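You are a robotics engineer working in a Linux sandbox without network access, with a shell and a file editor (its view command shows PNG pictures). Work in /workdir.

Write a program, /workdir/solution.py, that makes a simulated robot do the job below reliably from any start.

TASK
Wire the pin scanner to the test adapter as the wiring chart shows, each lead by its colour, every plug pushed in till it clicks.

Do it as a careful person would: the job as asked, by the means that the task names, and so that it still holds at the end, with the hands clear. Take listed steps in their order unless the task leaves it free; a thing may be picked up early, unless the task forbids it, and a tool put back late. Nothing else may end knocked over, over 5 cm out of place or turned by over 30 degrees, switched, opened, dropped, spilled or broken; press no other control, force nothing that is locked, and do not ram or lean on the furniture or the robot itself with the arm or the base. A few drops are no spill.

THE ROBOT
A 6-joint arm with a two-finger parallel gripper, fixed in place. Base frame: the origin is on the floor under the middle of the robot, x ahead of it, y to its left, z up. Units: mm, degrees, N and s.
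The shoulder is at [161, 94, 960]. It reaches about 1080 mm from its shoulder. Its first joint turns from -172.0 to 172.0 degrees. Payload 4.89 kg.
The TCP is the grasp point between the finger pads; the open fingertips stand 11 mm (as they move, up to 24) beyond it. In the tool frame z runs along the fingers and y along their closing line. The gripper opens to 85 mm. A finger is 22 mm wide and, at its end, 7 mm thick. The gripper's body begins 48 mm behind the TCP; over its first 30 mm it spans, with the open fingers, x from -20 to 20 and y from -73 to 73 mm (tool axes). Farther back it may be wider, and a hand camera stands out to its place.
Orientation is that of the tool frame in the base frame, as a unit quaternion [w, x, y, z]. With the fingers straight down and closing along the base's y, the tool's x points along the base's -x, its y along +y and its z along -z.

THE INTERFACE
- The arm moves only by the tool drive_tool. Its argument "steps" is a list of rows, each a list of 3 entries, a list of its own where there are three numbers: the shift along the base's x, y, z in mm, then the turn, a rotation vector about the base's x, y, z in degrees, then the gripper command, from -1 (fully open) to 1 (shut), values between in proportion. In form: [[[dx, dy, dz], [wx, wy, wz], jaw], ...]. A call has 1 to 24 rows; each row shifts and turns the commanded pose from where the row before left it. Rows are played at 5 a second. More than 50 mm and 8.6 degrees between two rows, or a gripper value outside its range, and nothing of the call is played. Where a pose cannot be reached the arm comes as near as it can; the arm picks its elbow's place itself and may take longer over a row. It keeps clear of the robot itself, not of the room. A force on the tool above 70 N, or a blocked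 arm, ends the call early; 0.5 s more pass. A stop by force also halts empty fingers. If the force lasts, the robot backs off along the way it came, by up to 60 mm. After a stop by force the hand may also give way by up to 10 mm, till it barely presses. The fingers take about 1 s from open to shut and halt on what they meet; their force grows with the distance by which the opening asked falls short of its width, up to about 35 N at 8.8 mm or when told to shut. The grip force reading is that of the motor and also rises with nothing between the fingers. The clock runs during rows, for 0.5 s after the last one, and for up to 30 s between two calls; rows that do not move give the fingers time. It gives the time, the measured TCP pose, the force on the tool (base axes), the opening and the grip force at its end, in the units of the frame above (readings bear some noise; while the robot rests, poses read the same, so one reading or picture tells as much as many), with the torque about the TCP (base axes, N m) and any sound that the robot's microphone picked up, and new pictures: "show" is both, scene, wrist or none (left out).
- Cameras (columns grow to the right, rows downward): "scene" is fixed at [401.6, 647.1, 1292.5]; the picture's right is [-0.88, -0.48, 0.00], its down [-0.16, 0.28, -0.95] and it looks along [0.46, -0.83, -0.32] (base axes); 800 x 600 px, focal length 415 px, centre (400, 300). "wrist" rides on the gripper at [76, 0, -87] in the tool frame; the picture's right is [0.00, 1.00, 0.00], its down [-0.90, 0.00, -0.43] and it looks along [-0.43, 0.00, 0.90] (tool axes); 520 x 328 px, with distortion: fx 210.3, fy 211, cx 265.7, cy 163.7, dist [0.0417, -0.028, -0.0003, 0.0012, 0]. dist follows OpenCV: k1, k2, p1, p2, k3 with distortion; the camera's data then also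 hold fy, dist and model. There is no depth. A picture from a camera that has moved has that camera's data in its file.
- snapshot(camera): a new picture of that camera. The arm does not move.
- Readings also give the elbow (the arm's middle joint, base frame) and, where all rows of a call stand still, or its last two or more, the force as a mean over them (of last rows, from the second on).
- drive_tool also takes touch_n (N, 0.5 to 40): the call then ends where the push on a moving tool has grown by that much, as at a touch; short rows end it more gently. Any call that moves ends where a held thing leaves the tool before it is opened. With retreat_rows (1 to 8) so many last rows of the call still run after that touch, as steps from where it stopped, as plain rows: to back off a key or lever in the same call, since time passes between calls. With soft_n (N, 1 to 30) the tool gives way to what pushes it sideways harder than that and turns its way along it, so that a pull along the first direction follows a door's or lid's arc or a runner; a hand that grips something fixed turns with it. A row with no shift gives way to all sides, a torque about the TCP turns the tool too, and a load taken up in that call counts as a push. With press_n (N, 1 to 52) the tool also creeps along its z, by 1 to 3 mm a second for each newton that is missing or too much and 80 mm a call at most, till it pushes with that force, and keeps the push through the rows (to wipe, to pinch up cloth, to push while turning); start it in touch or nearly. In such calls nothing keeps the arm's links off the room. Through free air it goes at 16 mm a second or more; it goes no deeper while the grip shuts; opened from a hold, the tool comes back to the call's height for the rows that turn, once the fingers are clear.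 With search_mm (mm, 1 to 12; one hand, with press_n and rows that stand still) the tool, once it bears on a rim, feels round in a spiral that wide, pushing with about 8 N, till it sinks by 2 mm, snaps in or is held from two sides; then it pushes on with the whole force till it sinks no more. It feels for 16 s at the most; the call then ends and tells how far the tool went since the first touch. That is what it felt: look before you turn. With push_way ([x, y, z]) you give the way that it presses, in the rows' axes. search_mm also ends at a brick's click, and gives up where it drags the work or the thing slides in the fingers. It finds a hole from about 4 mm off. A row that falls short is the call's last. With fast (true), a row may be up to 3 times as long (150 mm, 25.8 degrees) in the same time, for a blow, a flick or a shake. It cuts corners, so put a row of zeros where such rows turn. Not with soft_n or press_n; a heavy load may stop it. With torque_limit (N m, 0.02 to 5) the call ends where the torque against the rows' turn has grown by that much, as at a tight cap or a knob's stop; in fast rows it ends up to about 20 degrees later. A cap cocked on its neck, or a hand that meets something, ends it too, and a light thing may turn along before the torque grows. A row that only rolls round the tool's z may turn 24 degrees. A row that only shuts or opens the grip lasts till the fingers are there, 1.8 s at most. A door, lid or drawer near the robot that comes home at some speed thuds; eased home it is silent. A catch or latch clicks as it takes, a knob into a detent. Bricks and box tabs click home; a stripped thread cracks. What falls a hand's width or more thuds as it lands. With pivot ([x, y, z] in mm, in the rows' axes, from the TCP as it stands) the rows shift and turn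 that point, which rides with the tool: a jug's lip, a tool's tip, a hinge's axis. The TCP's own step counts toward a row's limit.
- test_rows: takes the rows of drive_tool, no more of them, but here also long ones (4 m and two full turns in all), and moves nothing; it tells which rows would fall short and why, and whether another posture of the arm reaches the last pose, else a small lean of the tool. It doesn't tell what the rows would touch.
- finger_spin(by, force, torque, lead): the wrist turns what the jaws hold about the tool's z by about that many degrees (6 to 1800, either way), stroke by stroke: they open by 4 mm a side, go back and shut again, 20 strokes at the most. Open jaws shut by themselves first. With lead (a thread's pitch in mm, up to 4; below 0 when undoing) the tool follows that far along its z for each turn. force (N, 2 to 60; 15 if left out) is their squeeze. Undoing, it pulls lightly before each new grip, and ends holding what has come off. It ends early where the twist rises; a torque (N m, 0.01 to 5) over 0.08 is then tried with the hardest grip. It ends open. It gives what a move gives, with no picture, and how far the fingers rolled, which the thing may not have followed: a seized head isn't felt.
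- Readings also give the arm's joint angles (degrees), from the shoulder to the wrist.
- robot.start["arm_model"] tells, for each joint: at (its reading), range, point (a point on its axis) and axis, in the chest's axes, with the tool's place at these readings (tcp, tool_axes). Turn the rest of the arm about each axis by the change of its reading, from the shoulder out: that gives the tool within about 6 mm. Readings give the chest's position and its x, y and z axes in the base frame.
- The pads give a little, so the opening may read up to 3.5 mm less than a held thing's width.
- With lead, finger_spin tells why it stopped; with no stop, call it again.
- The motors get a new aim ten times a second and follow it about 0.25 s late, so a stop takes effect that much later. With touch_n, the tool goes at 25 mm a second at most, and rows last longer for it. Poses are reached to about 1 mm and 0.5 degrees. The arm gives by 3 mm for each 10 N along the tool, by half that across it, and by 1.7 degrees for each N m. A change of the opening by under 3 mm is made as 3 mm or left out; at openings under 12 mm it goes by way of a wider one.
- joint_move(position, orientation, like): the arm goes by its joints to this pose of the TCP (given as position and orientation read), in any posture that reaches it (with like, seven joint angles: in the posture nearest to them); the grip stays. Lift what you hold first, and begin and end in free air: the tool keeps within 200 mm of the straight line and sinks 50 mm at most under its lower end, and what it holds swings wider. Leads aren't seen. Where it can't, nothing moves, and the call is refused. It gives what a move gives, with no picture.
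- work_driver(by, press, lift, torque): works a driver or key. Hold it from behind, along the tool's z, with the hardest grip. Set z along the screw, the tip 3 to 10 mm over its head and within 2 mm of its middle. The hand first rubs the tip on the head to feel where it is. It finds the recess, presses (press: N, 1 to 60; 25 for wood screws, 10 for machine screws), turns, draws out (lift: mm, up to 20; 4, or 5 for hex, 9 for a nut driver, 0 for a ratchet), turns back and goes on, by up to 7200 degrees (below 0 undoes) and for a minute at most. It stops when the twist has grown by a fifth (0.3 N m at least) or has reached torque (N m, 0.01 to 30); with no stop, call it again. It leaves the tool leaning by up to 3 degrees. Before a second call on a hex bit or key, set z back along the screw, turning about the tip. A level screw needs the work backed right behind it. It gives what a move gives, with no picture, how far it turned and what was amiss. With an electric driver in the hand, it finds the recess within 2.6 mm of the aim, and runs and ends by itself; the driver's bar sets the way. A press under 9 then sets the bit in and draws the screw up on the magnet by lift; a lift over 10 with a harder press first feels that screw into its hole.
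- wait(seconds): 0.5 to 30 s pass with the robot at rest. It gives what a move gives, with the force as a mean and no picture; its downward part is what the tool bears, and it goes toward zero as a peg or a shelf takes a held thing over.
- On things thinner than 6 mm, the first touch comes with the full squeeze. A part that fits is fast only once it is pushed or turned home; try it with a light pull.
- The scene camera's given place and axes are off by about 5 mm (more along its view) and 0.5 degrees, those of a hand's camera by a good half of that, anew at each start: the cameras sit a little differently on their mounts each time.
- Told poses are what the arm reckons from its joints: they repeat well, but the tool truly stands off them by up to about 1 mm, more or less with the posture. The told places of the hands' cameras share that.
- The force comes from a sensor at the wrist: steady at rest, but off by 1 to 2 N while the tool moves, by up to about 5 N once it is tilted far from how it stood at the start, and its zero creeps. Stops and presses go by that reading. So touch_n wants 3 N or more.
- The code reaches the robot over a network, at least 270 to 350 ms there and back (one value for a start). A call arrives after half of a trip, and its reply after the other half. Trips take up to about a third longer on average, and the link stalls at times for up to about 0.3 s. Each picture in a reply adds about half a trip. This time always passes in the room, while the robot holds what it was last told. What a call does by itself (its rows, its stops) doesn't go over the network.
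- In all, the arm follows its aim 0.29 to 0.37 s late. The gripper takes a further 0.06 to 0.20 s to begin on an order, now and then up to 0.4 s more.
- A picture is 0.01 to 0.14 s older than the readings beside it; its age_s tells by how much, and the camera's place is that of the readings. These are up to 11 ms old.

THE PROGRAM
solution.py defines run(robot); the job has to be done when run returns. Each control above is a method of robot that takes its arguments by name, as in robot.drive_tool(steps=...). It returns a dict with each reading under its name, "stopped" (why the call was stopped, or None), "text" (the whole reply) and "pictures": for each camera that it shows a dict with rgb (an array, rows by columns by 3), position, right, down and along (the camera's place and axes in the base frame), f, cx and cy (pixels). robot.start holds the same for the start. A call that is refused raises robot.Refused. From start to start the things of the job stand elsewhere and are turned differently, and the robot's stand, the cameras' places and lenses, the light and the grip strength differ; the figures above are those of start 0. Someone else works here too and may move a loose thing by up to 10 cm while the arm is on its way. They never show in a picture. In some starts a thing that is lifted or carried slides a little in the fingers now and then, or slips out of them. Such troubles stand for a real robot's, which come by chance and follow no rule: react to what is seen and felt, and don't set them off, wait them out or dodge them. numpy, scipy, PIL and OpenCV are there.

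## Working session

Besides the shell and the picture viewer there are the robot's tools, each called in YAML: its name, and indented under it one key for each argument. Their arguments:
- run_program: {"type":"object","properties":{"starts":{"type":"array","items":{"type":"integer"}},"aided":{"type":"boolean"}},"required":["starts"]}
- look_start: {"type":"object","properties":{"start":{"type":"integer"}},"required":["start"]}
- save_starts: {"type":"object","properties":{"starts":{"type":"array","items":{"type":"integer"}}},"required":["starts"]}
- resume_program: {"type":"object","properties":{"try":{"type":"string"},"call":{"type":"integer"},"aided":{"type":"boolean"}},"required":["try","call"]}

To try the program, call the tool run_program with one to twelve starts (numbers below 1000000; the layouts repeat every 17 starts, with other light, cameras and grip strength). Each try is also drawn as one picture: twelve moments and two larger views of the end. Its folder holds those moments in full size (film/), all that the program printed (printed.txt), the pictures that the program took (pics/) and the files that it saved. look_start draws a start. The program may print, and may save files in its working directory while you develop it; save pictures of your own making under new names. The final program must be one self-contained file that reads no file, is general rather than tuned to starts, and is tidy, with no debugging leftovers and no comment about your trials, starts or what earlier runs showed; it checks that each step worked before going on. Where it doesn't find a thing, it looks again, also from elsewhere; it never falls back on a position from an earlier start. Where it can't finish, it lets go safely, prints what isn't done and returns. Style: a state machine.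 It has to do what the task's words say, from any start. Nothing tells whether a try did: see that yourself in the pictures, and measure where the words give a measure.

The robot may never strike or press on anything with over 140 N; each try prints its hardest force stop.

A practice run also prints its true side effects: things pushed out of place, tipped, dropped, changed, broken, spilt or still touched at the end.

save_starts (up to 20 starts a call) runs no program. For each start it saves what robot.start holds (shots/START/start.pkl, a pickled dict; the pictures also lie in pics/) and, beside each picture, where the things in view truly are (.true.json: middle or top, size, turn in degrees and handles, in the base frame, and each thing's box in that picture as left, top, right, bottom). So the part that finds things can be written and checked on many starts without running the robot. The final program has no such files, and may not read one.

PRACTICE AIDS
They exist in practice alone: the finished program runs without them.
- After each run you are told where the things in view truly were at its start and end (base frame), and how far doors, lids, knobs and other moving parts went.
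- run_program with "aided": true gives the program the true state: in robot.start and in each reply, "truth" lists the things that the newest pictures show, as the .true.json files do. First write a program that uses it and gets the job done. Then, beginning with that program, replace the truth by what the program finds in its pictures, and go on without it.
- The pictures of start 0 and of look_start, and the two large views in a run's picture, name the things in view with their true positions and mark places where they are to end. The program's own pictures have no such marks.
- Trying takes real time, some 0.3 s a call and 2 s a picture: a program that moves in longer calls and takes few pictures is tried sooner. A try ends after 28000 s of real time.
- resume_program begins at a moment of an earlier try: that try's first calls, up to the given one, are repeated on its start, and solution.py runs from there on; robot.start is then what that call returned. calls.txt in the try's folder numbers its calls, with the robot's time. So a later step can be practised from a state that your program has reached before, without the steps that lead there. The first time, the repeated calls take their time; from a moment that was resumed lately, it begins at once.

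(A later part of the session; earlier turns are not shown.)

run_program:
  starts: [1,2,4,5,6,7,9,10,11,13,14,15]
  aided: true

```text
start 1: the program ran to its end; ended at 574 s after 201 calls; force stops 0; side effects: none; picture: runs/010_start1/film.png
truly, at the start (base frame, mm): red lead middle [774.0, -212.0, 743.0]; red plug middle [749.0, -68.0, 747.0], turned 144.0 degrees; red plug middle [821.0, -73.0, 747.0], turned 42.0 degrees; blue lead middle [792.0, 290.0, 743.0]; blue plug middle [765.0, 146.0, 747.0], turned 8.0 degrees; blue plug middle [836.0, 150.0, 747.0], turned 171.0 degrees; yellow lead middle [817.0, -252.0, 744.0]; yellow plug middle [783.0, -109.0, 747.0], turned 180.0 degrees; yellow plug middle [855.0, -111.0, 747.0], turned 178.0 degrees; green lead middle [730.0, 217.0, 743.0]; green plug middle [698.0, 110.0, 747.0], turned -25.0 degrees; green plug middle [756.0, 67.0, 747.0], turned 139.0 degrees
truly, at the end (base frame, mm): red lead middle [776.0, 1.0, 765.0]; red plug middle [883.0, 177.0, 785.0], turned 19.0 degrees; red plug middle [883.0, -172.0, 785.0], turned 100.0 degrees; blue lead middle [752.0, 31.0, 761.0]; blue plug middle [883.0, -82.0, 786.0], turned -67.0 degrees; blue plug middle [883.0, 133.0, 785.0], turned -62.0 degrees; yellow lead middle [766.0, -63.0, 760.0]; yellow plug middle [883.0, 87.0, 786.0], turned 120.0 degrees; yellow plug middle [883.0, -217.0, 786.0], turned 117.0 degrees; green lead middle [752.0, -60.0, 758.0]; green plug middle [883.0, -128.0, 785.0], turned 67.0 degrees; green plug middle [883.0, 42.0, 785.0], turned -63.0 degrees
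All plugs have clicked home.
yL r b yL y g y r2 gL g2 b check8 t=573

start 2: the program ran to its end; ended at 543 s after 195 calls; force stops 0; side effects: none; picture: runs/010_start2/film.png
truly, at the start (base frame, mm): red lead middle [578.0, -435.0, 743.0]; red plug middle [588.0, -289.0, 747.0], turned -9.0 degrees; red plug middle [653.0, -310.0, 747.0], turned 157.0 degrees; blue lead middle [739.0, 56.0, 743.0]; blue plug middle [698.0, -77.0, 747.0], turned -9.0 degrees; blue plug middle [768.0, -92.0, 747.0], turned 163.0 degrees; yellow lead middle [657.0, -354.0, 743.0]; yellow plug middle [658.0, -209.0, 747.0], turned 45.0 degrees; yellow plug middle [730.0, -224.0, 747.0], turned 13.0 degrees; green lead middle [552.0, 38.0, 742.0]; green plug middle [551.0, -109.0, 747.0], turned -167.0 degrees; green plug middle [621.0, -91.0, 747.0], turned -168.0 degrees
truly, at the end (base frame, mm): red lead middle [676.0, -149.0, 768.0]; red plug middle [783.0, 27.0, 786.0], turned -103.0 degrees; red plug middle [783.0, -323.0, 785.0], turned -91.0 degrees; blue lead middle [652.0, -129.0, 760.0]; blue plug middle [783.0, -233.0, 785.0], turned 92.0 degrees; blue plug middle [783.0, -17.0, 785.0], turned -85.0 degrees; yellow lead middle [665.0, -216.0, 762.0]; yellow plug middle [783.0, -63.0, 786.0], turned -134.0 degrees; yellow plug middle [783.0, -368.0, 785.0], turned -117.0 degrees; green lead middle [648.0, -188.0, 759.0]; green plug middle [783.0, -277.0, 786.0], turned -77.0 degrees; green plug middle [783.0, -107.0, 785.0], turned -79.0 degrees
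All plugs have clicked home.
y bL b rL r g y g b rC r check8 t=543

start 4: the program ran to its end; ended at 3375 s after 689 calls; force stops 1, the hardest at 70 N; side effects: none; picture: runs/010_start4/film.png
truly, at the start (base frame, mm): red lead middle [683.0, -222.0, 743.0]; red plug middle [613.0, -93.0, 747.0], turned 173.0 degrees; red plug middle [682.0, -75.0, 747.0], turned 55.0 degrees; blue lead middle [813.0, 203.0, 743.0]; blue plug middle [737.0, 89.0, 747.0], turned -27.0 degrees; blue plug middle [798.0, 52.0, 747.0], turned 143.0 degrees; yellow lead middle [796.0, -199.0, 743.0]; yellow plug middle [742.0, -63.0, 747.0], turned 21.0 degrees; yellow plug middle [813.0, -53.0, 747.0], turned 20.0 degrees; green lead middle [618.0, 151.0, 743.0]; green plug middle [617.0, 5.0, 747.0], turned 31.0 degrees; green plug middle [687.0, 22.0, 747.0], turned -171.0 degrees
truly, at the end (base frame, mm): red lead middle [731.0, 2.0, 763.0]; red plug middle [833.0, 177.0, 785.0], turned 80.0 degrees; red plug middle [833.0, -172.0, 784.0], turned 89.0 degrees; blue lead middle [702.0, 9.0, 761.0]; blue plug middle [833.0, -83.0, 785.0], turned 86.0 degrees; blue plug middle [831.0, 132.0, 786.0], turned 83.0 degrees; yellow lead middle [713.0, -37.0, 755.0]; yellow plug middle [833.0, 87.0, 785.0], turned -40.0 degrees; yellow plug middle [784.0, -235.0, 750.0], turned 67.0 degrees; green lead middle [697.0, -36.0, 758.0]; green plug middle [833.0, -127.0, 784.0], turned -111.0 degrees; green plug middle [833.0, 42.0, 785.0], turned 124.0 degrees
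Not plugged in: the red lead at the adapter, the yellow lead at the scanner, the yellow lead at the adapter, the green lead at the scanner, the green lead at the adapter, the blue lead at the scanner, the blue lead at the adapter.
bL b yL y g2 y r r g bC b check2 bC r-miss rC rL-miss rC r-miss rC (pop) check1 rC yL-miss yC yC yC (pop, thud) check1 yL yL yL yL yL bC yC yL yL yL yL yL yL yC yC yL yL t=3374

start 5: the program ran to its end; ended at 2715 s after 694 calls; force stops 0; side effects: none; picture: runs/010_start5/film.png
truly, at the start (base frame, mm): red lead middle [558.0, -245.0, 744.0]; red plug middle [550.0, -101.0, 747.0], turned -152.0 degrees; red plug middle [618.0, -111.0, 747.0], turned -38.0 degrees; blue lead middle [722.0, 163.0, 743.0]; blue plug middle [690.0, 23.0, 747.0], turned 1.0 degrees; blue plug middle [761.0, 20.0, 747.0], turned 177.0 degrees; yellow lead middle [570.0, -184.0, 743.0]; yellow plug middle [600.0, -42.0, 747.0], turned 149.0 degrees; yellow plug middle [667.0, -72.0, 747.0], turned 151.0 degrees; green lead middle [680.0, 301.0, 744.0]; green plug middle [578.0, 187.0, 747.0], turned -15.0 degrees; green plug middle [652.0, 163.0, 747.0], turned 169.0 degrees
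truly, at the end (base frame, mm): red lead middle [677.0, -3.0, 763.0]; red plug middle [783.0, 177.0, 785.0], turned -87.0 degrees; red plug middle [780.0, -172.0, 786.0], turned 93.0 degrees; blue lead middle [652.0, 27.0, 755.0]; blue plug middle [783.0, -82.0, 784.0], turned 103.0 degrees; blue plug middle [781.0, 133.0, 785.0], turned 91.0 degrees; yellow lead middle [670.0, -55.0, 760.0]; yellow plug middle [783.0, 87.0, 784.0], turned -78.0 degrees; yellow plug middle [783.0, -217.0, 785.0], turned 61.0 degrees; green lead middle [651.0, -27.0, 759.0]; green plug middle [783.0, -127.0, 786.0], turned -88.0 degrees; green plug middle [783.0, 42.0, 785.0], turned 161.0 degrees
Not plugged in: the red lead at the adapter, the yellow lead at the adapter, the blue lead at the scanner, the blue lead at the adapter.
bL b2 y r g bL b yC y r2 gL g check7 gC gC gC (pop) check6 g rC rC-miss rC rC (pop) check7 rC rC rL r check6 gC gC-miss gC-miss gC gC gC-miss gC (pop) check3 gC gC gL g bC bC rC rC rC t=2714

start 6: the program ran to its end; ended at 501 s after 180 calls; force stops 0; side effects: none; picture: runs/010_start6/film.png
truly, at the start (base frame, mm): red lead middle [719.0, -443.0, 743.0]; red plug middle [657.0, -311.0, 747.0], turned 169.0 degrees; red plug middle [728.0, -297.0, 747.0], turned 52.0 degrees; blue lead middle [833.0, 70.0, 743.0]; blue plug middle [773.0, -63.0, 747.0], turned -4.0 degrees; blue plug middle [844.0, -76.0, 747.0], turned 158.0 degrees; yellow lead middle [847.0, -446.0, 743.0]; yellow plug middle [798.0, -308.0, 747.0], turned 19.0 degrees; yellow plug middle [870.0, -301.0, 747.0], turned 17.0 degrees; green lead middle [698.0, -4.0, 743.0]; green plug middle [669.0, -148.0, 747.0], turned 24.0 degrees; green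 plug middle [741.0, -144.0, 747.0], turned 178.0 degrees
truly, at the end (base frame, mm): red lead middle [777.0, -205.0, 767.0]; red plug middle [883.0, -23.0, 785.0], turned -94.0 degrees; red plug middle [883.0, -372.0, 785.0], turned -165.0 degrees; blue lead middle [752.0, -170.0, 761.0]; blue plug middle [883.0, -282.0, 786.0], turned 43.0 degrees; blue plug middle [883.0, -67.0, 786.0], turned 78.0 degrees; yellow lead middle [770.0, -255.0, 763.0]; yellow plug middle [883.0, -113.0, 785.0], turned -105.0 degrees; yellow plug middle [883.0, -418.0, 785.0], turned 112.0 degrees; green lead middle [748.0, -237.0, 759.0]; green plug middle [883.0, -327.0, 786.0], turned -68.0 degrees; green plug middle [883.0, -157.0, 785.0], turned 98.0 degrees
All plugs have clicked home.
b yL y g y rL r g b r check8 t=500

start 7: the program ran to its end; ended at 477 s after 165 calls; force stops 0; side effects: none; picture: runs/010_start7/film.png
truly, at the start (base frame, mm): red lead middle [721.0, -378.0, 744.0]; red plug middle [702.0, -233.0, 747.0], turned 168.0 degrees; red plug middle [773.0, -241.0, 747.0], turned 159.0 degrees; blue lead middle [764.0, 241.0, 743.0]; blue plug middle [722.0, 101.0, 747.0], turned 6.0 degrees; blue plug middle [793.0, 97.0, 747.0], turned 163.0 degrees; yellow lead middle [699.0, -250.0, 743.0]; yellow plug middle [702.0, -103.0, 747.0], turned 5.0 degrees; yellow plug middle [772.0, -122.0, 747.0], turned 0.0 degrees; green lead middle [665.0, 140.0, 743.0]; green plug middle [641.0, -1.0, 747.0], turned 8.0 degrees; green plug middle [712.0, -2.0, 747.0], turned 176.0 degrees
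truly, at the end (base frame, mm): red lead middle [726.0, -55.0, 767.0]; red plug middle [833.0, 127.0, 786.0], turned -110.0 degrees; red plug middle [833.0, -222.0, 785.0], turned -96.0 degrees; blue lead middle [702.0, -20.0, 762.0]; blue plug middle [833.0, -132.0, 786.0], turned -75.0 degrees; blue plug middle [833.0, 83.0, 786.0], turned 82.0 degrees; yellow lead middle [720.0, -102.0, 763.0]; yellow plug middle [833.0, 37.0, 785.0], turned -110.0 degrees; yellow plug middle [833.0, -267.0, 785.0], turned 92.0 degrees; green lead middle [698.0, -96.0, 760.0]; green plug middle [833.0, -177.0, 786.0], turned -70.0 degrees; green plug middle [833.0, -7.0, 785.0], turned -44.0 degrees
All plugs have clicked home.
r y b g y-poor y g r b check8 t=476

start 9: the program ran to its end; ended at 2778 s after 707 calls; force stops 0; side effects: none; picture: runs/010_start9/film.png
truly, at the start (base frame, mm): red lead middle [677.0, -389.0, 743.0]; red plug middle [668.0, -246.0, 747.0], turned 0.0 degrees; red plug middle [740.0, -253.0, 747.0], turned 166.0 degrees; blue lead middle [866.0, 87.0, 743.0]; blue plug middle [798.0, -25.0, 747.0], turned -31.0 degrees; blue plug middle [856.0, -66.0, 747.0], turned 139.0 degrees; yellow lead middle [739.0, -259.0, 743.0]; yellow plug middle [704.0, -116.0, 747.0], turned 32.0 degrees; yellow plug middle [776.0, -117.0, 747.0], turned 19.0 degrees; green lead middle [638.0, 154.0, 739.0]; green plug middle [677.0, 12.0, 747.0], turned -149.0 degrees; green plug middle [739.0, 50.0, 747.0], turned -149.0 degrees
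truly, at the end (base frame, mm): red lead middle [736.0, -52.0, 757.0]; red plug middle [883.0, 77.0, 785.0], turned -89.0 degrees; red plug middle [813.0, -117.0, 753.0], turned 157.0 degrees; blue lead middle [753.0, -87.0, 759.0]; blue plug middle [883.0, -182.0, 785.0], turned 97.0 degrees; blue plug middle [883.0, 32.0, 785.0], turned -138.0 degrees; yellow lead middle [765.0, -167.0, 760.0]; yellow plug middle [883.0, -13.0, 785.0], turned -93.0 degrees; yellow plug middle [883.0, -317.0, 785.0], turned 48.0 degrees; green lead middle [749.0, -123.0, 762.0]; green plug middle [883.0, -227.0, 785.0], turned -95.0 degrees; green plug middle [883.0, -57.0, 785.0], turned -92.0 degrees
Not plugged in: the red lead at the adapter, the yellow lead at the scanner, the green lead at the adapter.
y bL b r y b g r g check4 rC rC rC rL-miss rC (pop)-miss check4 r rC rC rC rC rC (pop) check5 rL rL rL rL rL rL rL rC rL rC rL rC rL rL rC rL rL rC rC rL t=2777

start 10: the program ran to its end; ended at 506 s after 181 calls; force stops 0; side effects: none; picture: runs/010_start10/film.png
truly, at the start (base frame, mm): red lead middle [646.0, -330.0, 743.0]; red plug middle [568.0, -206.0, 747.0], turned 176.0 degrees; red plug middle [637.0, -184.0, 747.0], turned 59.0 degrees; blue lead middle [713.0, 190.0, 743.0]; blue plug middle [695.0, 45.0, 747.0], turned 18.0 degrees; blue plug middle [766.0, 54.0, 747.0], turned 172.0 degrees; yellow lead middle [739.0, -217.0, 742.0]; yellow plug middle [671.0, -93.0, 747.0], turned 28.0 degrees; yellow plug middle [739.0, -69.0, 747.0], turned 24.0 degrees; green lead middle [675.0, 265.0, 744.0]; green plug middle [640.0, 122.0, 747.0], turned 177.0 degrees; green plug middle [712.0, 125.0, 747.0], turned -180.0 degrees
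truly, at the end (base frame, mm): red lead middle [676.0, -48.0, 768.0]; red plug middle [783.0, 127.0, 786.0], turned -112.0 degrees; red plug middle [783.0, -222.0, 786.0], turned 141.0 degrees; blue lead middle [674.0, -21.0, 764.0]; blue plug middle [783.0, 82.0, 786.0], turned 79.0 degrees; blue plug middle [783.0, -132.0, 786.0], turned -40.0 degrees; yellow lead middle [666.0, -120.0, 759.0]; yellow plug middle [783.0, 37.0, 786.0], turned -125.0 degrees; yellow plug middle [783.0, -267.0, 786.0], turned -145.0 degrees; green lead middle [649.0, -79.0, 760.0]; green plug middle [783.0, -178.0, 786.0], turned -71.0 degrees; green plug middle [783.0, -7.0, 785.0], turned 30.0 degrees
All plugs have clicked home.
y bL gL g r b y b g r check8 t=506

start 11: the program ran to its end; ended at 566 s after 210 calls; force stops 0; side effects: none; picture: runs/010_start11/film.png
truly, at the start (base frame, mm): red lead middle [675.0, -453.0, 743.0]; red plug middle [703.0, -310.0, 747.0], turned -88.0 degrees; red plug middle [770.0, -341.0, 747.0], turned 3.0 degrees; blue lead middle [762.0, 75.0, 743.0]; blue plug middle [730.0, -68.0, 747.0], turned 8.0 degrees; blue plug middle [802.0, -66.0, 747.0], turned 170.0 degrees; yellow lead middle [731.0, -317.0, 743.0]; yellow plug middle [745.0, -171.0, 747.0], turned 9.0 degrees; yellow plug middle [813.0, -195.0, 747.0], turned -3.0 degrees; green lead middle [617.0, -27.0, 743.0]; green plug middle [627.0, -173.0, 747.0], turned 40.0 degrees; green plug middle [695.0, -151.0, 747.0], turned -167.0 degrees
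truly, at the end (base frame, mm): red lead middle [728.0, -157.0, 767.0]; red plug middle [833.0, 27.0, 786.0], turned -128.0 degrees; red plug middle [833.0, -323.0, 785.0], turned 96.0 degrees; blue lead middle [702.0, -127.0, 760.0]; blue plug middle [833.0, -232.0, 785.0], turned -76.0 degrees; blue plug middle [833.0, -18.0, 785.0], turned 90.0 degrees; yellow lead middle [719.0, -206.0, 763.0]; yellow plug middle [833.0, -63.0, 786.0], turned -130.0 degrees; yellow plug middle [833.0, -367.0, 785.0], turned 118.0 degrees; green lead middle [699.0, -177.0, 760.0]; green plug middle [833.0, -278.0, 785.0], turned -92.0 degrees; green plug middle [833.0, -107.0, 785.0], turned -75.0 degrees
All plugs have clicked home.
b rL r yL y b g rL r y gL g check8 t=566

start 13: the program ran to its end; ended at 544 s after 195 calls; force stops 0; side effects: none; picture: runs/010_start13/film.png
truly, at the start (base frame, mm): red lead middle [696.0, -390.0, 743.0]; red plug middle [619.0, -264.0, 747.0], turned 22.0 degrees; red plug middle [687.0, -245.0, 747.0], turned -164.0 degrees; blue lead middle [782.0, 30.0, 743.0]; blue plug middle [735.0, -101.0, 747.0], turned -11.0 degrees; blue plug middle [804.0, -119.0, 747.0], turned 161.0 degrees; yellow lead middle [773.0, -347.0, 743.0]; yellow plug middle [749.0, -203.0, 747.0], turned 3.0 degrees; yellow plug middle [820.0, -208.0, 747.0], turned 169.0 degrees; green lead middle [634.0, 120.0, 743.0]; green plug middle [638.0, -27.0, 747.0], turned 37.0 degrees; green plug middle [707.0, -7.0, 747.0], turned -169.0 degrees
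truly, at the end (base frame, mm): red lead middle [727.0, -153.0, 766.0]; red plug middle [833.0, 27.0, 785.0], turned -89.0 degrees; red plug middle [833.0, -322.0, 786.0], turned -107.0 degrees; blue lead middle [703.0, -129.0, 758.0]; blue plug middle [833.0, -232.0, 786.0], turned 60.0 degrees; blue plug middle [833.0, -18.0, 786.0], turned -38.0 degrees; yellow lead middle [739.0, -214.0, 777.0]; yellow plug middle [833.0, -367.0, 785.0], turned 95.0 degrees; yellow plug middle [833.0, -63.0, 786.0], turned -94.0 degrees; green lead middle [698.0, -182.0, 761.0]; green plug middle [833.0, -277.0, 786.0], turned -72.0 degrees; green plug middle [833.0, -107.0, 786.0], turned -45.0 degrees
All plugs have clicked home.
yL y bL b b g rL r y r g check8 t=544

start 14: the program ran to its end; ended at 625 s after 234 calls; force stops 0; side effects: none; picture: runs/010_start14/film.png
truly, at the start (base frame, mm): red lead middle [572.0, -407.0, 729.0]; red plug middle [605.0, -266.0, 747.0], turned -29.0 degrees; red plug middle [668.0, -303.0, 747.0], turned -31.0 degrees; blue lead middle [750.0, 28.0, 743.0]; blue plug middle [736.0, -118.0, 747.0], turned -33.0 degrees; blue plug middle [806.0, -107.0, 747.0], turned 49.0 degrees; yellow lead middle [711.0, -340.0, 743.0]; yellow plug middle [737.0, -195.0, 747.0], turned -4.0 degrees; yellow plug middle [802.0, -225.0, 747.0], turned -7.0 degrees; green lead middle [708.0, -25.0, 743.0]; green plug middle [614.0, -135.0, 747.0], turned -27.0 degrees; green plug middle [676.0, -169.0, 747.0], turned -25.0 degrees
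truly, at the end (base frame, mm): red lead middle [726.0, -149.0, 765.0]; red plug middle [833.0, 27.0, 785.0], turned -91.0 degrees; red plug middle [833.0, -322.0, 785.0], turned -91.0 degrees; blue lead middle [703.0, -129.0, 762.0]; blue plug middle [833.0, -232.0, 786.0], turned 62.0 degrees; blue plug middle [833.0, -18.0, 785.0], turned 94.0 degrees; yellow lead middle [715.0, -215.0, 761.0]; yellow plug middle [833.0, -63.0, 785.0], turned -70.0 degrees; yellow plug middle [833.0, -367.0, 785.0], turned 92.0 degrees; green lead middle [698.0, -183.0, 759.0]; green plug middle [833.0, -277.0, 785.0], turned 86.0 degrees; green plug middle [833.0, -108.0, 785.0], turned 137.0 degrees
All plugs have clicked home.
b y r g y r g bC bC bC bC bC bC b check8 t=625

start 15: the program ran to its end; ended at 669 s after 238 calls; force stops 0; side effects: none; picture: runs/010_start15/film.png
truly, at the start (base frame, mm): red lead middle [739.0, -297.0, 745.0]; red plug middle [675.0, -170.0, 747.0], turned -179.0 degrees; red plug middle [740.0, -148.0, 747.0], turned -27.0 degrees; blue lead middle [781.0, 187.0, 743.0]; blue plug middle [773.0, 41.0, 747.0], turned 15.0 degrees; blue plug middle [843.0, 54.0, 747.0], turned 178.0 degrees; yellow lead middle [773.0, -277.0, 743.0]; yellow plug middle [802.0, -133.0, 747.0], turned 155.0 degrees; yellow plug middle [867.0, -167.0, 747.0], turned 158.0 degrees; green lead middle [737.0, 77.0, 743.0]; green plug middle [737.0, -36.0, 747.0], turned -6.0 degrees; green plug middle [805.0, -58.0, 747.0], turned 158.0 degrees
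truly, at the end (base frame, mm): red lead middle [783.0, -115.0, 769.0]; red plug middle [883.0, 77.0, 785.0], turned -91.0 degrees; red plug middle [883.0, -273.0, 785.0], turned -98.0 degrees; blue lead middle [752.0, -74.0, 759.0]; blue plug middle [883.0, -182.0, 785.0], turned -90.0 degrees; blue plug middle [883.0, 33.0, 785.0], turned -52.0 degrees; yellow lead middle [767.0, -160.0, 761.0]; yellow plug middle [883.0, -13.0, 785.0], turned -96.0 degrees; yellow plug middle [883.0, -317.0, 785.0], turned 87.0 degrees; green lead middle [773.0, -197.0, 760.0]; green plug middle [883.0, -227.0, 785.0], turned 89.0 degrees; green plug middle [883.0, -57.0, 785.0], turned 91.0 degrees
All plugs have clicked home.
g yL-miss yC y b r g y b2 rC rL rC r check8 check8 check8 t=669
```

```bash
cd /workdir; ls; ls dev runs | head -100; wc -l dev/p*.py; cat dev/p4.py
```

```text
dev
pics
runs
shots
solution.py
start0
v
dev:
build.sh
cam.py
clean.py
dbg.py
lib0.py
load6.py
mont.py
p1.py
p2.py
p3.py
p4.py
rec.py
summ.py
t1.py
t2.py
t3.py
t4.py
t5.py
t6.py
t7.py
t8.py

runs:
002_start0
003_start0
004_start0
005_start1
005_start12
005_start14
005_start16
005_start2
005_start3
005_start4
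005_start5
005_start6
005_start7
005_start8
005_start9
006_start11
006_start12
006_start13
006_start15
006_start6
006_start8
007_start8
008_start0
008_start12
008_start3
008_start8
009_start8
010_start1
010_start10
010_start11
010_start13
010_start14
010_start15
010_start2
010_start4
010_start5
010_start6
010_start7
010_start9
  280 dev/p1.py
  344 dev/p2.py
   96 dev/p3.py
  535 dev/p4.py
 1255 total
# ----------------------------------------------------------------------------- planning

class Hold(Enum):
    FIRM = auto()  # deep and square on the barrel, fit to push the plug home
    LIGHT = auto()  # shallow or leaning on the barrel, only to move the plug to a free spot
    CABLE = auto()  # on the cable, to draw the plug out of a tight spot


@dataclass
class Grip:
    hold: Hold
    centre: np.ndarray  # what comes between the fingers
    floor: float  # the height of the fingers' lowest corner
    yaw: float
    tilt: float = 0.0
    roll: float = 0.0
    opening: float = OPENING

    @cached_property
    def attitude(self):
        return hand_attitude(self.yaw, self.tilt, self.roll)

    @cached_property
    def tcp(self):
        x, y, z = self.attitude.as_matrix().T
        tips = self.floor + 11 * abs(x[2]) + (self.opening / 2 + 7) * abs(y[2])
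        return self.centre + z * ((tips - self.centre[2]) / z[2] - fingertip(self.opening))

    @property
    def wrist_turn(self):
        return abs(self.yaw - heading_of(self.centre))

    def clearance(self, balls, ignore=0):
        """The room between the hand, jaws' gap included, and all but the nearest few balls."""
        x, y, z = ((balls[:, :3] - self.tcp) @ self.attitude.as_matrix()).T
        height = fingertip(self.opening) - z + balls[:, 3]
        width = self.opening / 2 + np.interp(height, (6, 24, 38, 46, 51, 94), (7, 14, 14, 29, 33, 55))
        depth = np.interp(height, (34, 38, 82, 86), (11, 19.5, 19.5, 38))
        room = np.maximum(np.maximum(np.abs(y) - width, np.abs(x) - depth) - balls[:, 3], 2 - height)
        return float(np.partition(np.r_[room, np.full(ignore + 1, 99.0)], ignore)[ignore])


def drape(start, start_way, end, end_way, length):
    """The curve that a cable of this length makes between two points that it leaves in given ways."""
    t = np.linspace(0, 1, 60)[:, None]
    for bulge in range(30, 1200, 30):
        curve = start + t * t * (3 - 2 * t) * (end - start) + bulge * t * (1 - t) * (
            (1 - t) * start_way + t * end_way)
        if path_length(curve) >= length:
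            break
    return curve


def path_length(points):
    return float(np.linalg.norm(np.diff(points, axis=0), axis=1).sum())


def level_gaps(points, others):
    """For each point, how far the nearest of the others is from it when seen from above."""
    return cKDTree(others[:, :2]).query(points[..., :2])[0]


class Rig:
    """The two boxes, the chart, and the ends that are plugged in. An end is (colour, box name)."""

    def __init__(self, boxes):
        self.boxes = boxes
        self.origin = np.mean([box.middle for box in boxes.values()], axis=0) - SOCKET_HEIGHT * UP
        self.table = float(self.origin[2])
        self.yaw = float(np.mean([box.yaw for box in boxes.values()]))
        self.inward, self.left = heading_vector(self.yaw), heading_vector(self.yaw + 90)
        self.chart = {}
        self.done = []

    def spot(self, ahead, aside, height=0.0):
        """The point so far in front of the boxes, to the left of their middle and over the table."""
        return self.origin - ahead * self.inward + aside * self.left + height * UP

    def ahead(self, points):
        return (self.origin - points) @ self.inward

    def aside(self, points):
        return (points - self.origin) @ self.left

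    def home(self, end):
        """The plug of this end as it sits in its socket."""
        colour, name = end
        box = self.boxes[name]
        return Plug(colour, box.socket(self.chart[colour][name]) - COLLAR_END * box.inward, box.yaw)

    def seated(self, colour=None):
        return [self.home(end) for end in self.done if colour in (None, end[0])]

    def scene(self, view):
        return LeadView(view, self.boxes.values(), self.seated())


class Bench:
    """The leads as a set of views shows them, and the ways to get at their plugs."""

    def __init__(self, views, rig, arm):
        self.rig, self.arm = rig, arm
        self.scenes = [rig.scene(view) for view in views]
        self.depth = table_depth(self.scenes, rig.origin, rig.yaw)
        self.loose, self.cables, self.complete = [], {}, True
        for colour in COLOURS:
            seated = rig.seated(colour)
            found = find_plugs(self.scenes, colour, rig.table, 2 - len(seated))
            self.cables[colour] = trace_cable(self.scenes, colour, rig.table, found)
            self.loose += found
            if len(found + seated) < 2 or any(plug.misfit > 0.12 for plug in found):
                self.complete = False
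                on_table = self.cables[colour][rig.ahead(self.cables[colour]) < self.depth - 10]
                self.loose += [plug for plug in hidden_plugs(colour, on_table)
                               if all(np.linalg.norm(plug.tail - known.tail) > 60 for known in found + seated)]
        edges = np.concatenate([box.edges() for box in rig.boxes.values()])
        self.fixed = np.concatenate([np.c_[edges, np.zeros(len(edges))]]
                                    + [plug.balls() for plug in rig.seated()])

    def hangs(self, plug):
        return not plug.seen and self.rig.ahead(plug.tail) > self.depth - 25

    def end_for(self, plug):
        """The end that a loose plug is to be, so that its lead does not cross itself."""
        rig = self.rig
        free = [(plug.colour, name) for name in rig.boxes if (plug.colour, name) not in rig.done]
        for mate in self.loose:
            if mate.colour == plug.colour and mate is not plug and mate.seen:
                side = np.cross(plug.axis + mate.axis, plug.centre - mate.centre)[2]
                return max(free, key=lambda end: side * rig.aside(rig.home(end).centre))
        return min(free, key=lambda end: np.linalg.norm(rig.home(end).centre - plug.centre))

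    def path(self, plug):
        return follow_cable(plug, self.cables[plug.colour])

    def clutter(self, plug, own_path):
        """Balls for all loose things but this plug and this stretch of its cable."""
        balls = [other.balls() for other in self.loose if other.seen and other is not plug]
        for colour, points in self.cables.items():
            if colour == plug.colour:
                points = points[level_gaps(points, np.r_[plug.balls()[:, :3], own_path]) > 10]
            balls.append(np.c_[points, np.full(len(points), CABLE_RADIUS)])
        return np.concatenate(balls)

    def allows(self, grip, room):
        return (grip.wrist_turn < WRIST_RANGE and self.arm.reaches(grip.tcp + 90 * UP, grip.attitude)
                and grip.clearance(self.fixed) > room)

    def grips(self, plug):
        """The grips that keep clear of the boxes and the seated plugs, as (cost, grip)."""
        table, path = self.rig.table, self.path(plug)
        options = []
        if plug.seen:
            clutter = self.clutter(plug, path[:7])
            covered = 30 * (np.sum(level_gaps(clutter, plug.balls()[2:]) < 4) > 2)
            for along, opening, roll in product((0, -3, -6, 3), (OPENING, OPENING - 3), (0, -7, 7)):
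                grip = Grip(Hold.FIRM, plug.centre + along * plug.axis, table, plug.yaw, TILT, roll, opening)
                cost = 0.3 * abs(along) + 0.5 * (OPENING - opening) + 0.7 * abs(roll)
                options.append((cost + covered + 30 * (not -16 < plug.pitch < 6), grip, clutter, 8.0))
            for along, roll, flip in product((0, -8, 8, -15, 15), (0, -9, 9, -14, 14, -18, 18), (0, 1)):
                grip = Grip(Hold.LIGHT, plug.centre + along * plug.axis, table + (0 if roll else 4),
                            wrap(plug.yaw + 180 * flip), 0, roll, OPENING - 2)
                options.append((10 + 0.2 * abs(along) + 0.3 * abs(roll) + 2 * flip + covered, grip, clutter, 3.0))
        for k in range(1, len(path) - 1):
            if self.rig.ahead(path[k]) < self.depth - 12:
                yaw = heading_of(path[k - 1] - path[k + 1])
                yaw = wrap(yaw + 180) if abs(wrap(yaw - self.rig.yaw)) > 100 else yaw
                grip = Grip(Hold.CABLE, path[k], max(table, path[k][2] - 12), yaw, opening=15.0)
                options.append((20 + 0.6 * k, grip, self.clutter(plug, path[:k + 7]), 4.0))
        return [(cost + weight * max(0, 2 - grip.clearance(clutter, ignore=1))
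                 + 2 * max(0, 4 - grip.clearance(self.fixed)), grip)
                for cost, grip, clutter, weight in options if self.allows(grip, 1)]

    def burial(self, plug):
        """For each loose plug, how likely this plug's cable is to cover it once it is plugged in."""
        home, path = self.rig.home(self.end_for(plug)), self.path(plug)
        curve = drape(home.tail, -home.axis, path[-1], heading_vector(heading_of(path[-2:][0] - path[-1])),
                      path_length(path))
        for mate in self.rig.seated(plug.colour):
            curve = drape(home.tail, -home.axis, mate.tail, -mate.axis, CABLE_LENGTH)
        centres = np.array([other.centre for other in self.loose])
        gaps = level_gaps(centres, curve) - 0.3 * np.maximum(0, 130 - self.rig.ahead(centres))
        return np.clip((45 - gaps) / 25, 0, 1) * [other is not plug and other.seen for other in self.loose]

    def choices(self):
        """All grips as (cost, plug, grip). Plugs that would soon be boxed in or covered cost least."""
        burials = np.array([self.burial(plug) * plug.seen for plug in self.loose])
        for i, plug in enumerate(self.loose):
            if plug.seen:
                delay = 0.15 * self.rig.ahead(plug.centre) + 300 * max(0, plug.misfit - 0.07)
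                delay += 20 * burials[i].sum() - 6 * burials[:, i].sum()
                if not self.rig.seated(plug.colour):
                    delay += 0.05 * np.linalg.norm(self.rig.home(self.end_for(plug)).centre - plug.centre) - 10
            else:
                delay = -40 if self.hangs(plug) and self.rig.seated(plug.colour) else 50
            for cost, grip in self.grips(plug):
                yield cost + delay, plug, grip

    def free_spot(self, plug, grip):
        """Where to take this grip so that the plug comes to lie in the open."""
        rig, path = self.rig, self.path(plug)
        clutter = self.clutter(plug, path[:25])
        if grip.hold is Hold.CABLE:
            pull = heading_of(grip.centre - plug.centre)
            moves = [(length * heading_vector(pull + angle), 0)
                     for length, angle in product((45, 65, 90), range(-75, 76, 25))]
        else:
            places = product(np.arange(70, self.depth - 60, 20), range(-320, 321, 20))
            shifts = [rig.spot(ahead, aside, plug.centre[2] - rig.table) - plug.centre for ahead, aside in places]
            moves = product(shifts, range(-90, 91, 30))

        def outcome(shift, turn):
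            moved = replace(grip, centre=grip.centre + shift, yaw=grip.yaw + turn)
            after = Grip(Hold.FIRM, plug.centre + shift, rig.table, wrap(plug.yaw + turn), TILT)
            line = after.centre + np.array([[22], [-30], [-50]]) * heading_vector(after.yaw)
            room = min(after.clearance(clutter, ignore=1), after.clearance(self.fixed) - 5,
                       level_gaps(line, clutter).min())
            kink = abs(wrap(heading_of(after.centre - path[:20][-1]) - after.yaw))
            cost = 0.06 * np.linalg.norm(shift) + 0.02 * abs(turn) + 0.08 * kink + max(0, 18 - room)
            cost += 0.3 * max(0, after.wrist_turn - 110)
            for ahead in (rig.ahead(moved.centre), rig.ahead(after.centre)):
                cost += 0.4 * max(0, 70 - ahead, ahead - self.depth + 60)
            for mate in rig.seated(plug.colour):
                cost += max(0, np.linalg.norm(after.centre - mate.centre) - 0.8 * CABLE_LENGTH)
            return cost + 1000 * (not self.allows(moved, 4)), moved

        return min((outcome(*move) for move in moves), key=lambda rated: rated[0])[1]


# ------------------------------------------------------------------------ state machine

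class State(Enum):
    FIND_BOXES = auto()
    READ_CHART = auto()
    SURVEY = auto()
    GRASP = auto()
    SET_DOWN = auto()
    HAUL_UP = auto()
    CARRY = auto()
    INSERT = auto()
    CHECK = auto()
    PUSH_HOME = auto()
    FINISH = auto()


class WiringJob:
    """Each state is the method of the same name, and returns the state that follows."""

    def __init__(self, robot):
        self.arm = Arm(robot)
        self.rig = self.bench = None
        self.plug = self.grip = self.end = None  # what is being worked on
        self.in_hand = None  # the middle of the held barrel, in the tool frame
        self.lean = TILT  # the hand's tilt that holds the plug level
        self.tried = []  # the grips tried since the last click
        self.pushed = []  # the ends that had to be pushed again
        self.rounds = self.vain_looks = 0

    def run(self):
        state = State.FIND_BOXES
        while state:
            state = getattr(self, state.name.lower())()

    def find_boxes(self):
        """Look round for the boxes, then measure them."""
        arm = self.arm
        for reach, yaw in product((500, 350), (0, -35, 35)):
            arm.move(arm.shoulder + reach * heading_vector(yaw) + 120 * UP, hand_attitude(yaw, 30),
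                     rest=2, show="wrist")
            to_middle = Rotation.from_euler("z", yaw, degrees=True).apply([-40, 130, -20])
            for place in spot_adapter(arm.view())[:2]:
                if np.linalg.norm(place - arm.shoulder) > 1250:
                    continue
                view = arm.look_at(place + to_middle, 300, yaw, 45)
                place = min(spot_adapter(view), key=lambda p: np.linalg.norm(p - place), default=place)
                boxes = find_boxes(view, place + to_middle, yaw)
                if len(boxes) == 2 and self.measure_boxes(view, boxes):
                    return State.READ_CHART
        print("The scanner and the adapter were not found.")
        return State.FINISH

    def measure_boxes(self, view, boxes):
        """View the sockets from several sides to fix their places and the camera's mount."""
        scanner, adapter = boxes["scanner"].middle, boxes["adapter"].middle
        yaw = heading_of(scanner - adapter) - 90
        if np.linalg.norm(scanner - adapter) > 400 or abs(wrap(yaw - boxes["scanner"].yaw)) > 25:
            return False
        looks = ((scanner, 190, yaw - 35, 58), (scanner, 190, yaw + 35, 45),
                 ((scanner + adapter) / 2, 220, yaw, 36, 5),
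                 (adapter, 190, yaw - 35, 45), (adapter, 190, yaw + 35, 58))
        views = [view] + [self.arm.look_at(*look) for look in looks]
        mount = self.arm.mount
        for reach in (9, 4):
            boxes, mount, sightings = adjust_rig(views, boxes, mount, reach)
        if sightings >= 10:
            self.rig, self.arm.mount = Rig(boxes), mount
        return sightings >= 10

    def read_chart(self):
        """Look for the chart behind the boxes until all its labels are clear."""
        rig = self.rig
        for aside, distance in ((0, 370), (0, 320), (-90, 370), (90, 370), (0, 480), (-220, 420), (220, 420)):
            view = self.arm.look_at(rig.spot(-270, aside, 133), distance, rig.yaw, 63)
            rows = find_chart_rows(view)
            rig.chart = rows and read_chart(view, rows)
            if rig.chart:
                return State.SURVEY
        print("The wiring chart could not be read.")
        return State.FINISH

    def survey(self):
        """Map the leads, and choose the next plug and how to grip it."""
        if len(self.rig.done) == 2 * len(COLOURS) or self.arm.heard("pop"):
            return State.CHECK
        self.rounds += 1
        if self.rounds > MOST_ROUNDS or self.vain_looks > 2:
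            return State.FINISH
        self.arm.set_opening(OPENING)
        views = self.look_down(((120, 150), (230, 70), (230, -70), (120, -150)))
        self.bench = Bench(views, self.rig, self.arm)
        if not self.bench.complete:
            views += self.look_down(((230, 280), (60, 0), (230, -280)))
            self.bench = Bench(views, self.rig, self.arm)

        def total(choice):
            cost, plug, grip = choice
            repeats = sum(old.hold is grip.hold and np.linalg.norm(old.centre - grip.centre) < 12
                          for old in self.tried)
            return cost + 12 * repeats - 10 * (self.bench.end_for(plug) == self.end)

        best = min(self.bench.choices(), key=total, default=None)
        self.vain_looks = 0 if best else self.vain_looks + 1
        if not best:
            return State.SURVEY
        _, self.plug, self.grip = best
        self.end = self.bench.end_for(self.plug)
        return State.GRASP

    def look_down(self, places):
        """Views of the table from over these (ahead, aside), beginning on the hand's side."""
        rig = self.rig
        side = 1 if rig.aside(self.arm.position) > 0 else -1
        return [self.arm.look_at(rig.spot(ahead, side * aside), 255 + 30 * self.vain_looks, rig.yaw, 0, 20)
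                for ahead, aside in places]

    def grasp(self):
        """Hover to see that the plug is still there, go down, shut, and feel what is held."""
        arm, plug, grip = self.arm, self.plug, self.grip
        self.tried.append(grip)
        arm.set_opening(grip.opening)
        arm.move(self.over(grip.tcp), grip.attitude)
        arm.move(grip.tcp + 40 * UP, grip.attitude, step=20, rest=2, show="wrist")
        if grip.hold is not Hold.CABLE:
            plug = self.plug_below()
        if not plug or not arm.is_at(grip.tcp + 40 * UP, grip.attitude):
            self.rise()
            return State.SURVEY
        grip = replace(grip, centre=grip.centre + plug.centre - self.plug.centre,
                       yaw=grip.yaw + wrap(plug.yaw - self.plug.yaw))
        if arm.move(grip.tcp + 8 * UP, grip.attitude, step=5, touch_n=5):
            arm.move(grip.tcp - 3 * (grip.floor <= self.rig.table) * UP, grip.attitude, step=2, touch_n=4)
        short = arm.position[2] - grip.tcp[2]
        if short > 7:
            self.rise()
            return State.SURVEY
        arm.set_opening(0)
        arm.rest(3, show="wrist")
        if not 2 < arm.opening < 17:
            self.let_go(grip.opening)
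            return State.SURVEY
        if grip.hold is not Hold.FIRM or short > 3.5 or not self.holds_barrel():
            return State.HAUL_UP if self.bench.hangs(plug) and self.rig.seated(plug.colour) else State.SET_DOWN
        height = self.rig.table + BARREL_RADIUS + BARREL_HALF * max(0, abs(plug.axis[2]) - 0.02)
        self.in_hand = arm.attitude.inv().apply([*plug.centre[:2], height] - arm.position) * [1, 0, 1]
        self.lean = TILT - plug.pitch
        return State.CARRY

    def plug_below(self):
        """The chosen plug as the hovering camera refines it; None if it has moved."""
        scene = self.rig.scene(self.arm.view())
        plug = fit_plug(self.plug, [scene], np.array([4, 4, 0.3, 6, 1]))
        if (not plug or plug.misfit > 0.2 or np.linalg.norm(plug.centre - self.plug.centre) > 5
                or abs(wrap(plug.yaw - self.plug.yaw)) > 10):
            return None
        joint = fit_plug(plug, self.bench.scenes + [scene], np.array([10, 10, 5, 15, 20]))
        along = (joint.centre - plug.centre) @ plug.axis
        return replace(plug, centre=plug.centre + along * plug.axis, pitch=joint.pitch)

    def set_down(self):
        """Take what is held to a free spot and leave it there."""
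        arm = self.arm
        spot = self.bench.free_spot(self.plug, self.grip)
        if self.grip.hold is Hold.CABLE:
            arm.move(arm.position + 20 * UP, step=10)
            arm.move(spot.tcp + 20 * UP, step=5, touch_n=6)
            arm.move(arm.position - 16 * UP, step=5, touch_n=4)
        else:
            self.rise(CARRY_HEIGHT)
            arm.move(self.over(spot.tcp, CARRY_HEIGHT), spot.attitude, step=15)
            arm.move(spot.tcp + 30 * UP, spot.attitude, step=15)
            arm.move(spot.tcp + 2 * UP, spot.attitude, step=4, touch_n=4)
        room = spot.clearance(self.bench.fixed) - np.linalg.norm(arm.position - spot.tcp)
        self.let_go(spot.opening + np.clip(2 * room, 0, 18))
        return State.SURVEY

    def haul_up(self):
        """Swing the held cable up over its seated plug, to draw the other plug back onto the table."""
        arm, rig = self.arm, self.rig
        anchor = rig.seated(self.plug.colour)[0].tail + FINGERTIP * UP
        length = np.linalg.norm(arm.position - anchor)
        side = np.sign(rig.aside(anchor)) * rig.left
        for way, share, tilt in ((0.7 * UP - 0.7 * rig.inward, 0.9, 10), (UP, 0.8, 25),
                                 (0.85 * UP + 0.5 * rig.inward, 0.72, 35), (0.7 * UP + 0.7 * side, 0.7, 25),
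                                 (0.15 * UP + 0.8 * side - 0.6 * rig.inward, 0.7, 20)):
            place, attitude = anchor + share * length * way, hand_attitude(rig.yaw, tilt)
            if arm.reaches(place, attitude):
                arm.move(place, attitude, step=10, touch_n=3.5)
        self.let_go(40)
        return State.SURVEY

    def carry(self):
        """Bring the plug before its socket. It is turned late, or its cable would swing off the table."""
        arm, home = self.arm, self.rig.home(self.end)
        height = TRAVEL_HEIGHT if self.rig.seated(home.colour) else CARRY_HEIGHT
        before, attitude = self.lined_up(22)
        self.rise(height)
        for back, yaw in ((40, home.yaw + 0.7 * wrap(self.grip.yaw - home.yaw)), (5, home.yaw)):
            if self.holds_barrel():
                arm.move(self.over(before - back * home.axis, height), hand_attitude(yaw, TILT), step=15)
        if self.holds_barrel():
            arm.move(before, attitude, step=5, rest=1, show="wrist", touch_n=6)
        if arm.opening < 2:
            self.let_go()
            return State.SURVEY
        return State.INSERT if self.holds_barrel() and arm.is_at(before, attitude) else State.SET_DOWN

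    def lined_up(self, gap, extra_lean=0.0):
        """The tool's pose that holds the plug level and short of home by this gap."""
        home = self.rig.home(self.end)
        attitude = hand_attitude(home.yaw, np.clip(self.lean + extra_lean, 4, 30))
        centre = self.over(home.centre - gap * home.axis, SOCKET_HEIGHT)
        return centre - attitude.apply(self.in_hand), attitude

    def insert(self):
        """Feel the pin into its hole and push till it clicks; if it jams, lean the hand another way."""
        arm, home = self.arm, self.rig.home(self.end)
        expected = replace(home, centre=arm.position + arm.attitude.apply(self.in_hand))
        held = self.held = fit_plug(expected, [LeadView(arm.view())], np.array([5, 5, 0.2, 3, 20]))
        if not held or held.misfit > 0.3:
            return State.SET_DOWN
        slid = self.slid = (held.centre - expected.centre) @ home.axis
        if abs(slid) > 3:  # a slide forward and a slide upward look alike, so allow for half of each
            self.in_hand = self.in_hand + arm.attitude.inv().apply(slid / 2 * (home.axis + UP))
        if abs(held.pitch) > 5:
            self.lean -= held.pitch
        arm.heard("snap")
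        for extra_lean in (1.5, 7, -5, 13):
            arm.move(*self.lined_up(13 + max(0, slid / 2), extra_lean), step=5, rest=1)
            arm.rest(10, press_n=PUSH, search_mm=5, push_way=home.axis.tolist(), show="wrist")
            if arm.heard("snap"):
                self.rig.done.append(self.end)
                self.tried.clear()
                self.let_go()
                return State.SURVEY
            arm.move(arm.position - 15 * home.axis, step=5)
            if not self.holds_barrel():
                break
        return State.SET_DOWN

    def check(self):
        """See that each plug that has clicked still sits in its socket, as deep as the others."""
        rig = self.rig
        depths = {}
        self.checked = []
        for name, box in rig.boxes.items():
            row = box.middle - COLLAR_END * box.inward
            scenes = [LeadView(self.arm.look_at(row + aside * box.left, 175, box.yaw, 17, 18), rig.boxes.values())
                      for aside in (40, -40)]
            for end in [end for end in rig.done if end[1] == name]:
                home = rig.home(end)
                plug = fit_plug(home, scenes, np.array([4, 4, 0.5, 3, 1]))
                self.checked.append(plug and ((plug.centre - home.centre).round(1).tolist(), round(plug.misfit, 2)))
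                if plug and plug.misfit < 0.3 and np.linalg.norm(plug.centre - home.centre) < 10:
                    depths[end] = (plug.centre - home.centre) @ home.axis
        rig.done = list(depths)
        for end, depth in depths.items():
            if depth < max(np.median(list(depths.values())) - 1.0, -2.5) and self.pushed.count(end) < 2:
                self.end = end
                return State.PUSH_HOME
        return State.FINISH if len(rig.done) == 2 * len(COLOURS) else State.SURVEY

    def push_home(self):
        """Grip a plug that stands proud of its socket, and push it in again."""
        arm, home = self.arm, self.rig.home(self.end)
        self.pushed.append(self.end)
        grip = Grip(Hold.FIRM, home.centre - 5 * home.axis, home.centre[2] - BARREL_RADIUS, home.yaw, TILT)
        arm.set_opening(grip.opening)
        arm.move(self.over(grip.tcp), grip.attitude)
        if arm.move(grip.tcp, grip.attitude, step=4, touch_n=4):
            arm.set_opening(0)
            arm.rest(3)
            if self.holds_barrel():
                arm.rest(10, press_n=PUSH, push_way=home.axis.tolist())
        self.let_go()
        return State.CHECK

    def finish(self):
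        """Leave the hand open and clear of the bench, and say what is not done."""
        if self.rig:
            self.let_go()
            self.arm.move(self.rig.spot(220, 0, 260), hand_attitude(self.rig.yaw))
        missing = [f"the {colour} lead at the {name}" for colour, name in product(COLOURS, LABELS)
                   if not self.rig or (colour, name) not in self.rig.done]
        print("Not plugged in: " + ", ".join(missing) + "." if missing else "All plugs have clicked home.")

    # Small steps that several states share.

    def holds_barrel(self):
        return abs(self.arm.opening - 2 * BARREL_RADIUS) < 1.0

    def over(self, point, height=TRAVEL_HEIGHT):
        return np.array([*point[:2], self.rig.table + height])

    def rise(self, height=TRAVEL_HEIGHT):
        if self.arm.position[2] < self.rig.table + height - 5:
            self.arm.move(self.over(self.arm.position, height), step=15)

    def let_go(self, opening=OPENING):
        self.arm.set_opening(opening)
        self.arm.rest(2)
        self.rise()


def run(robot):
    WiringJob(robot).run()
```

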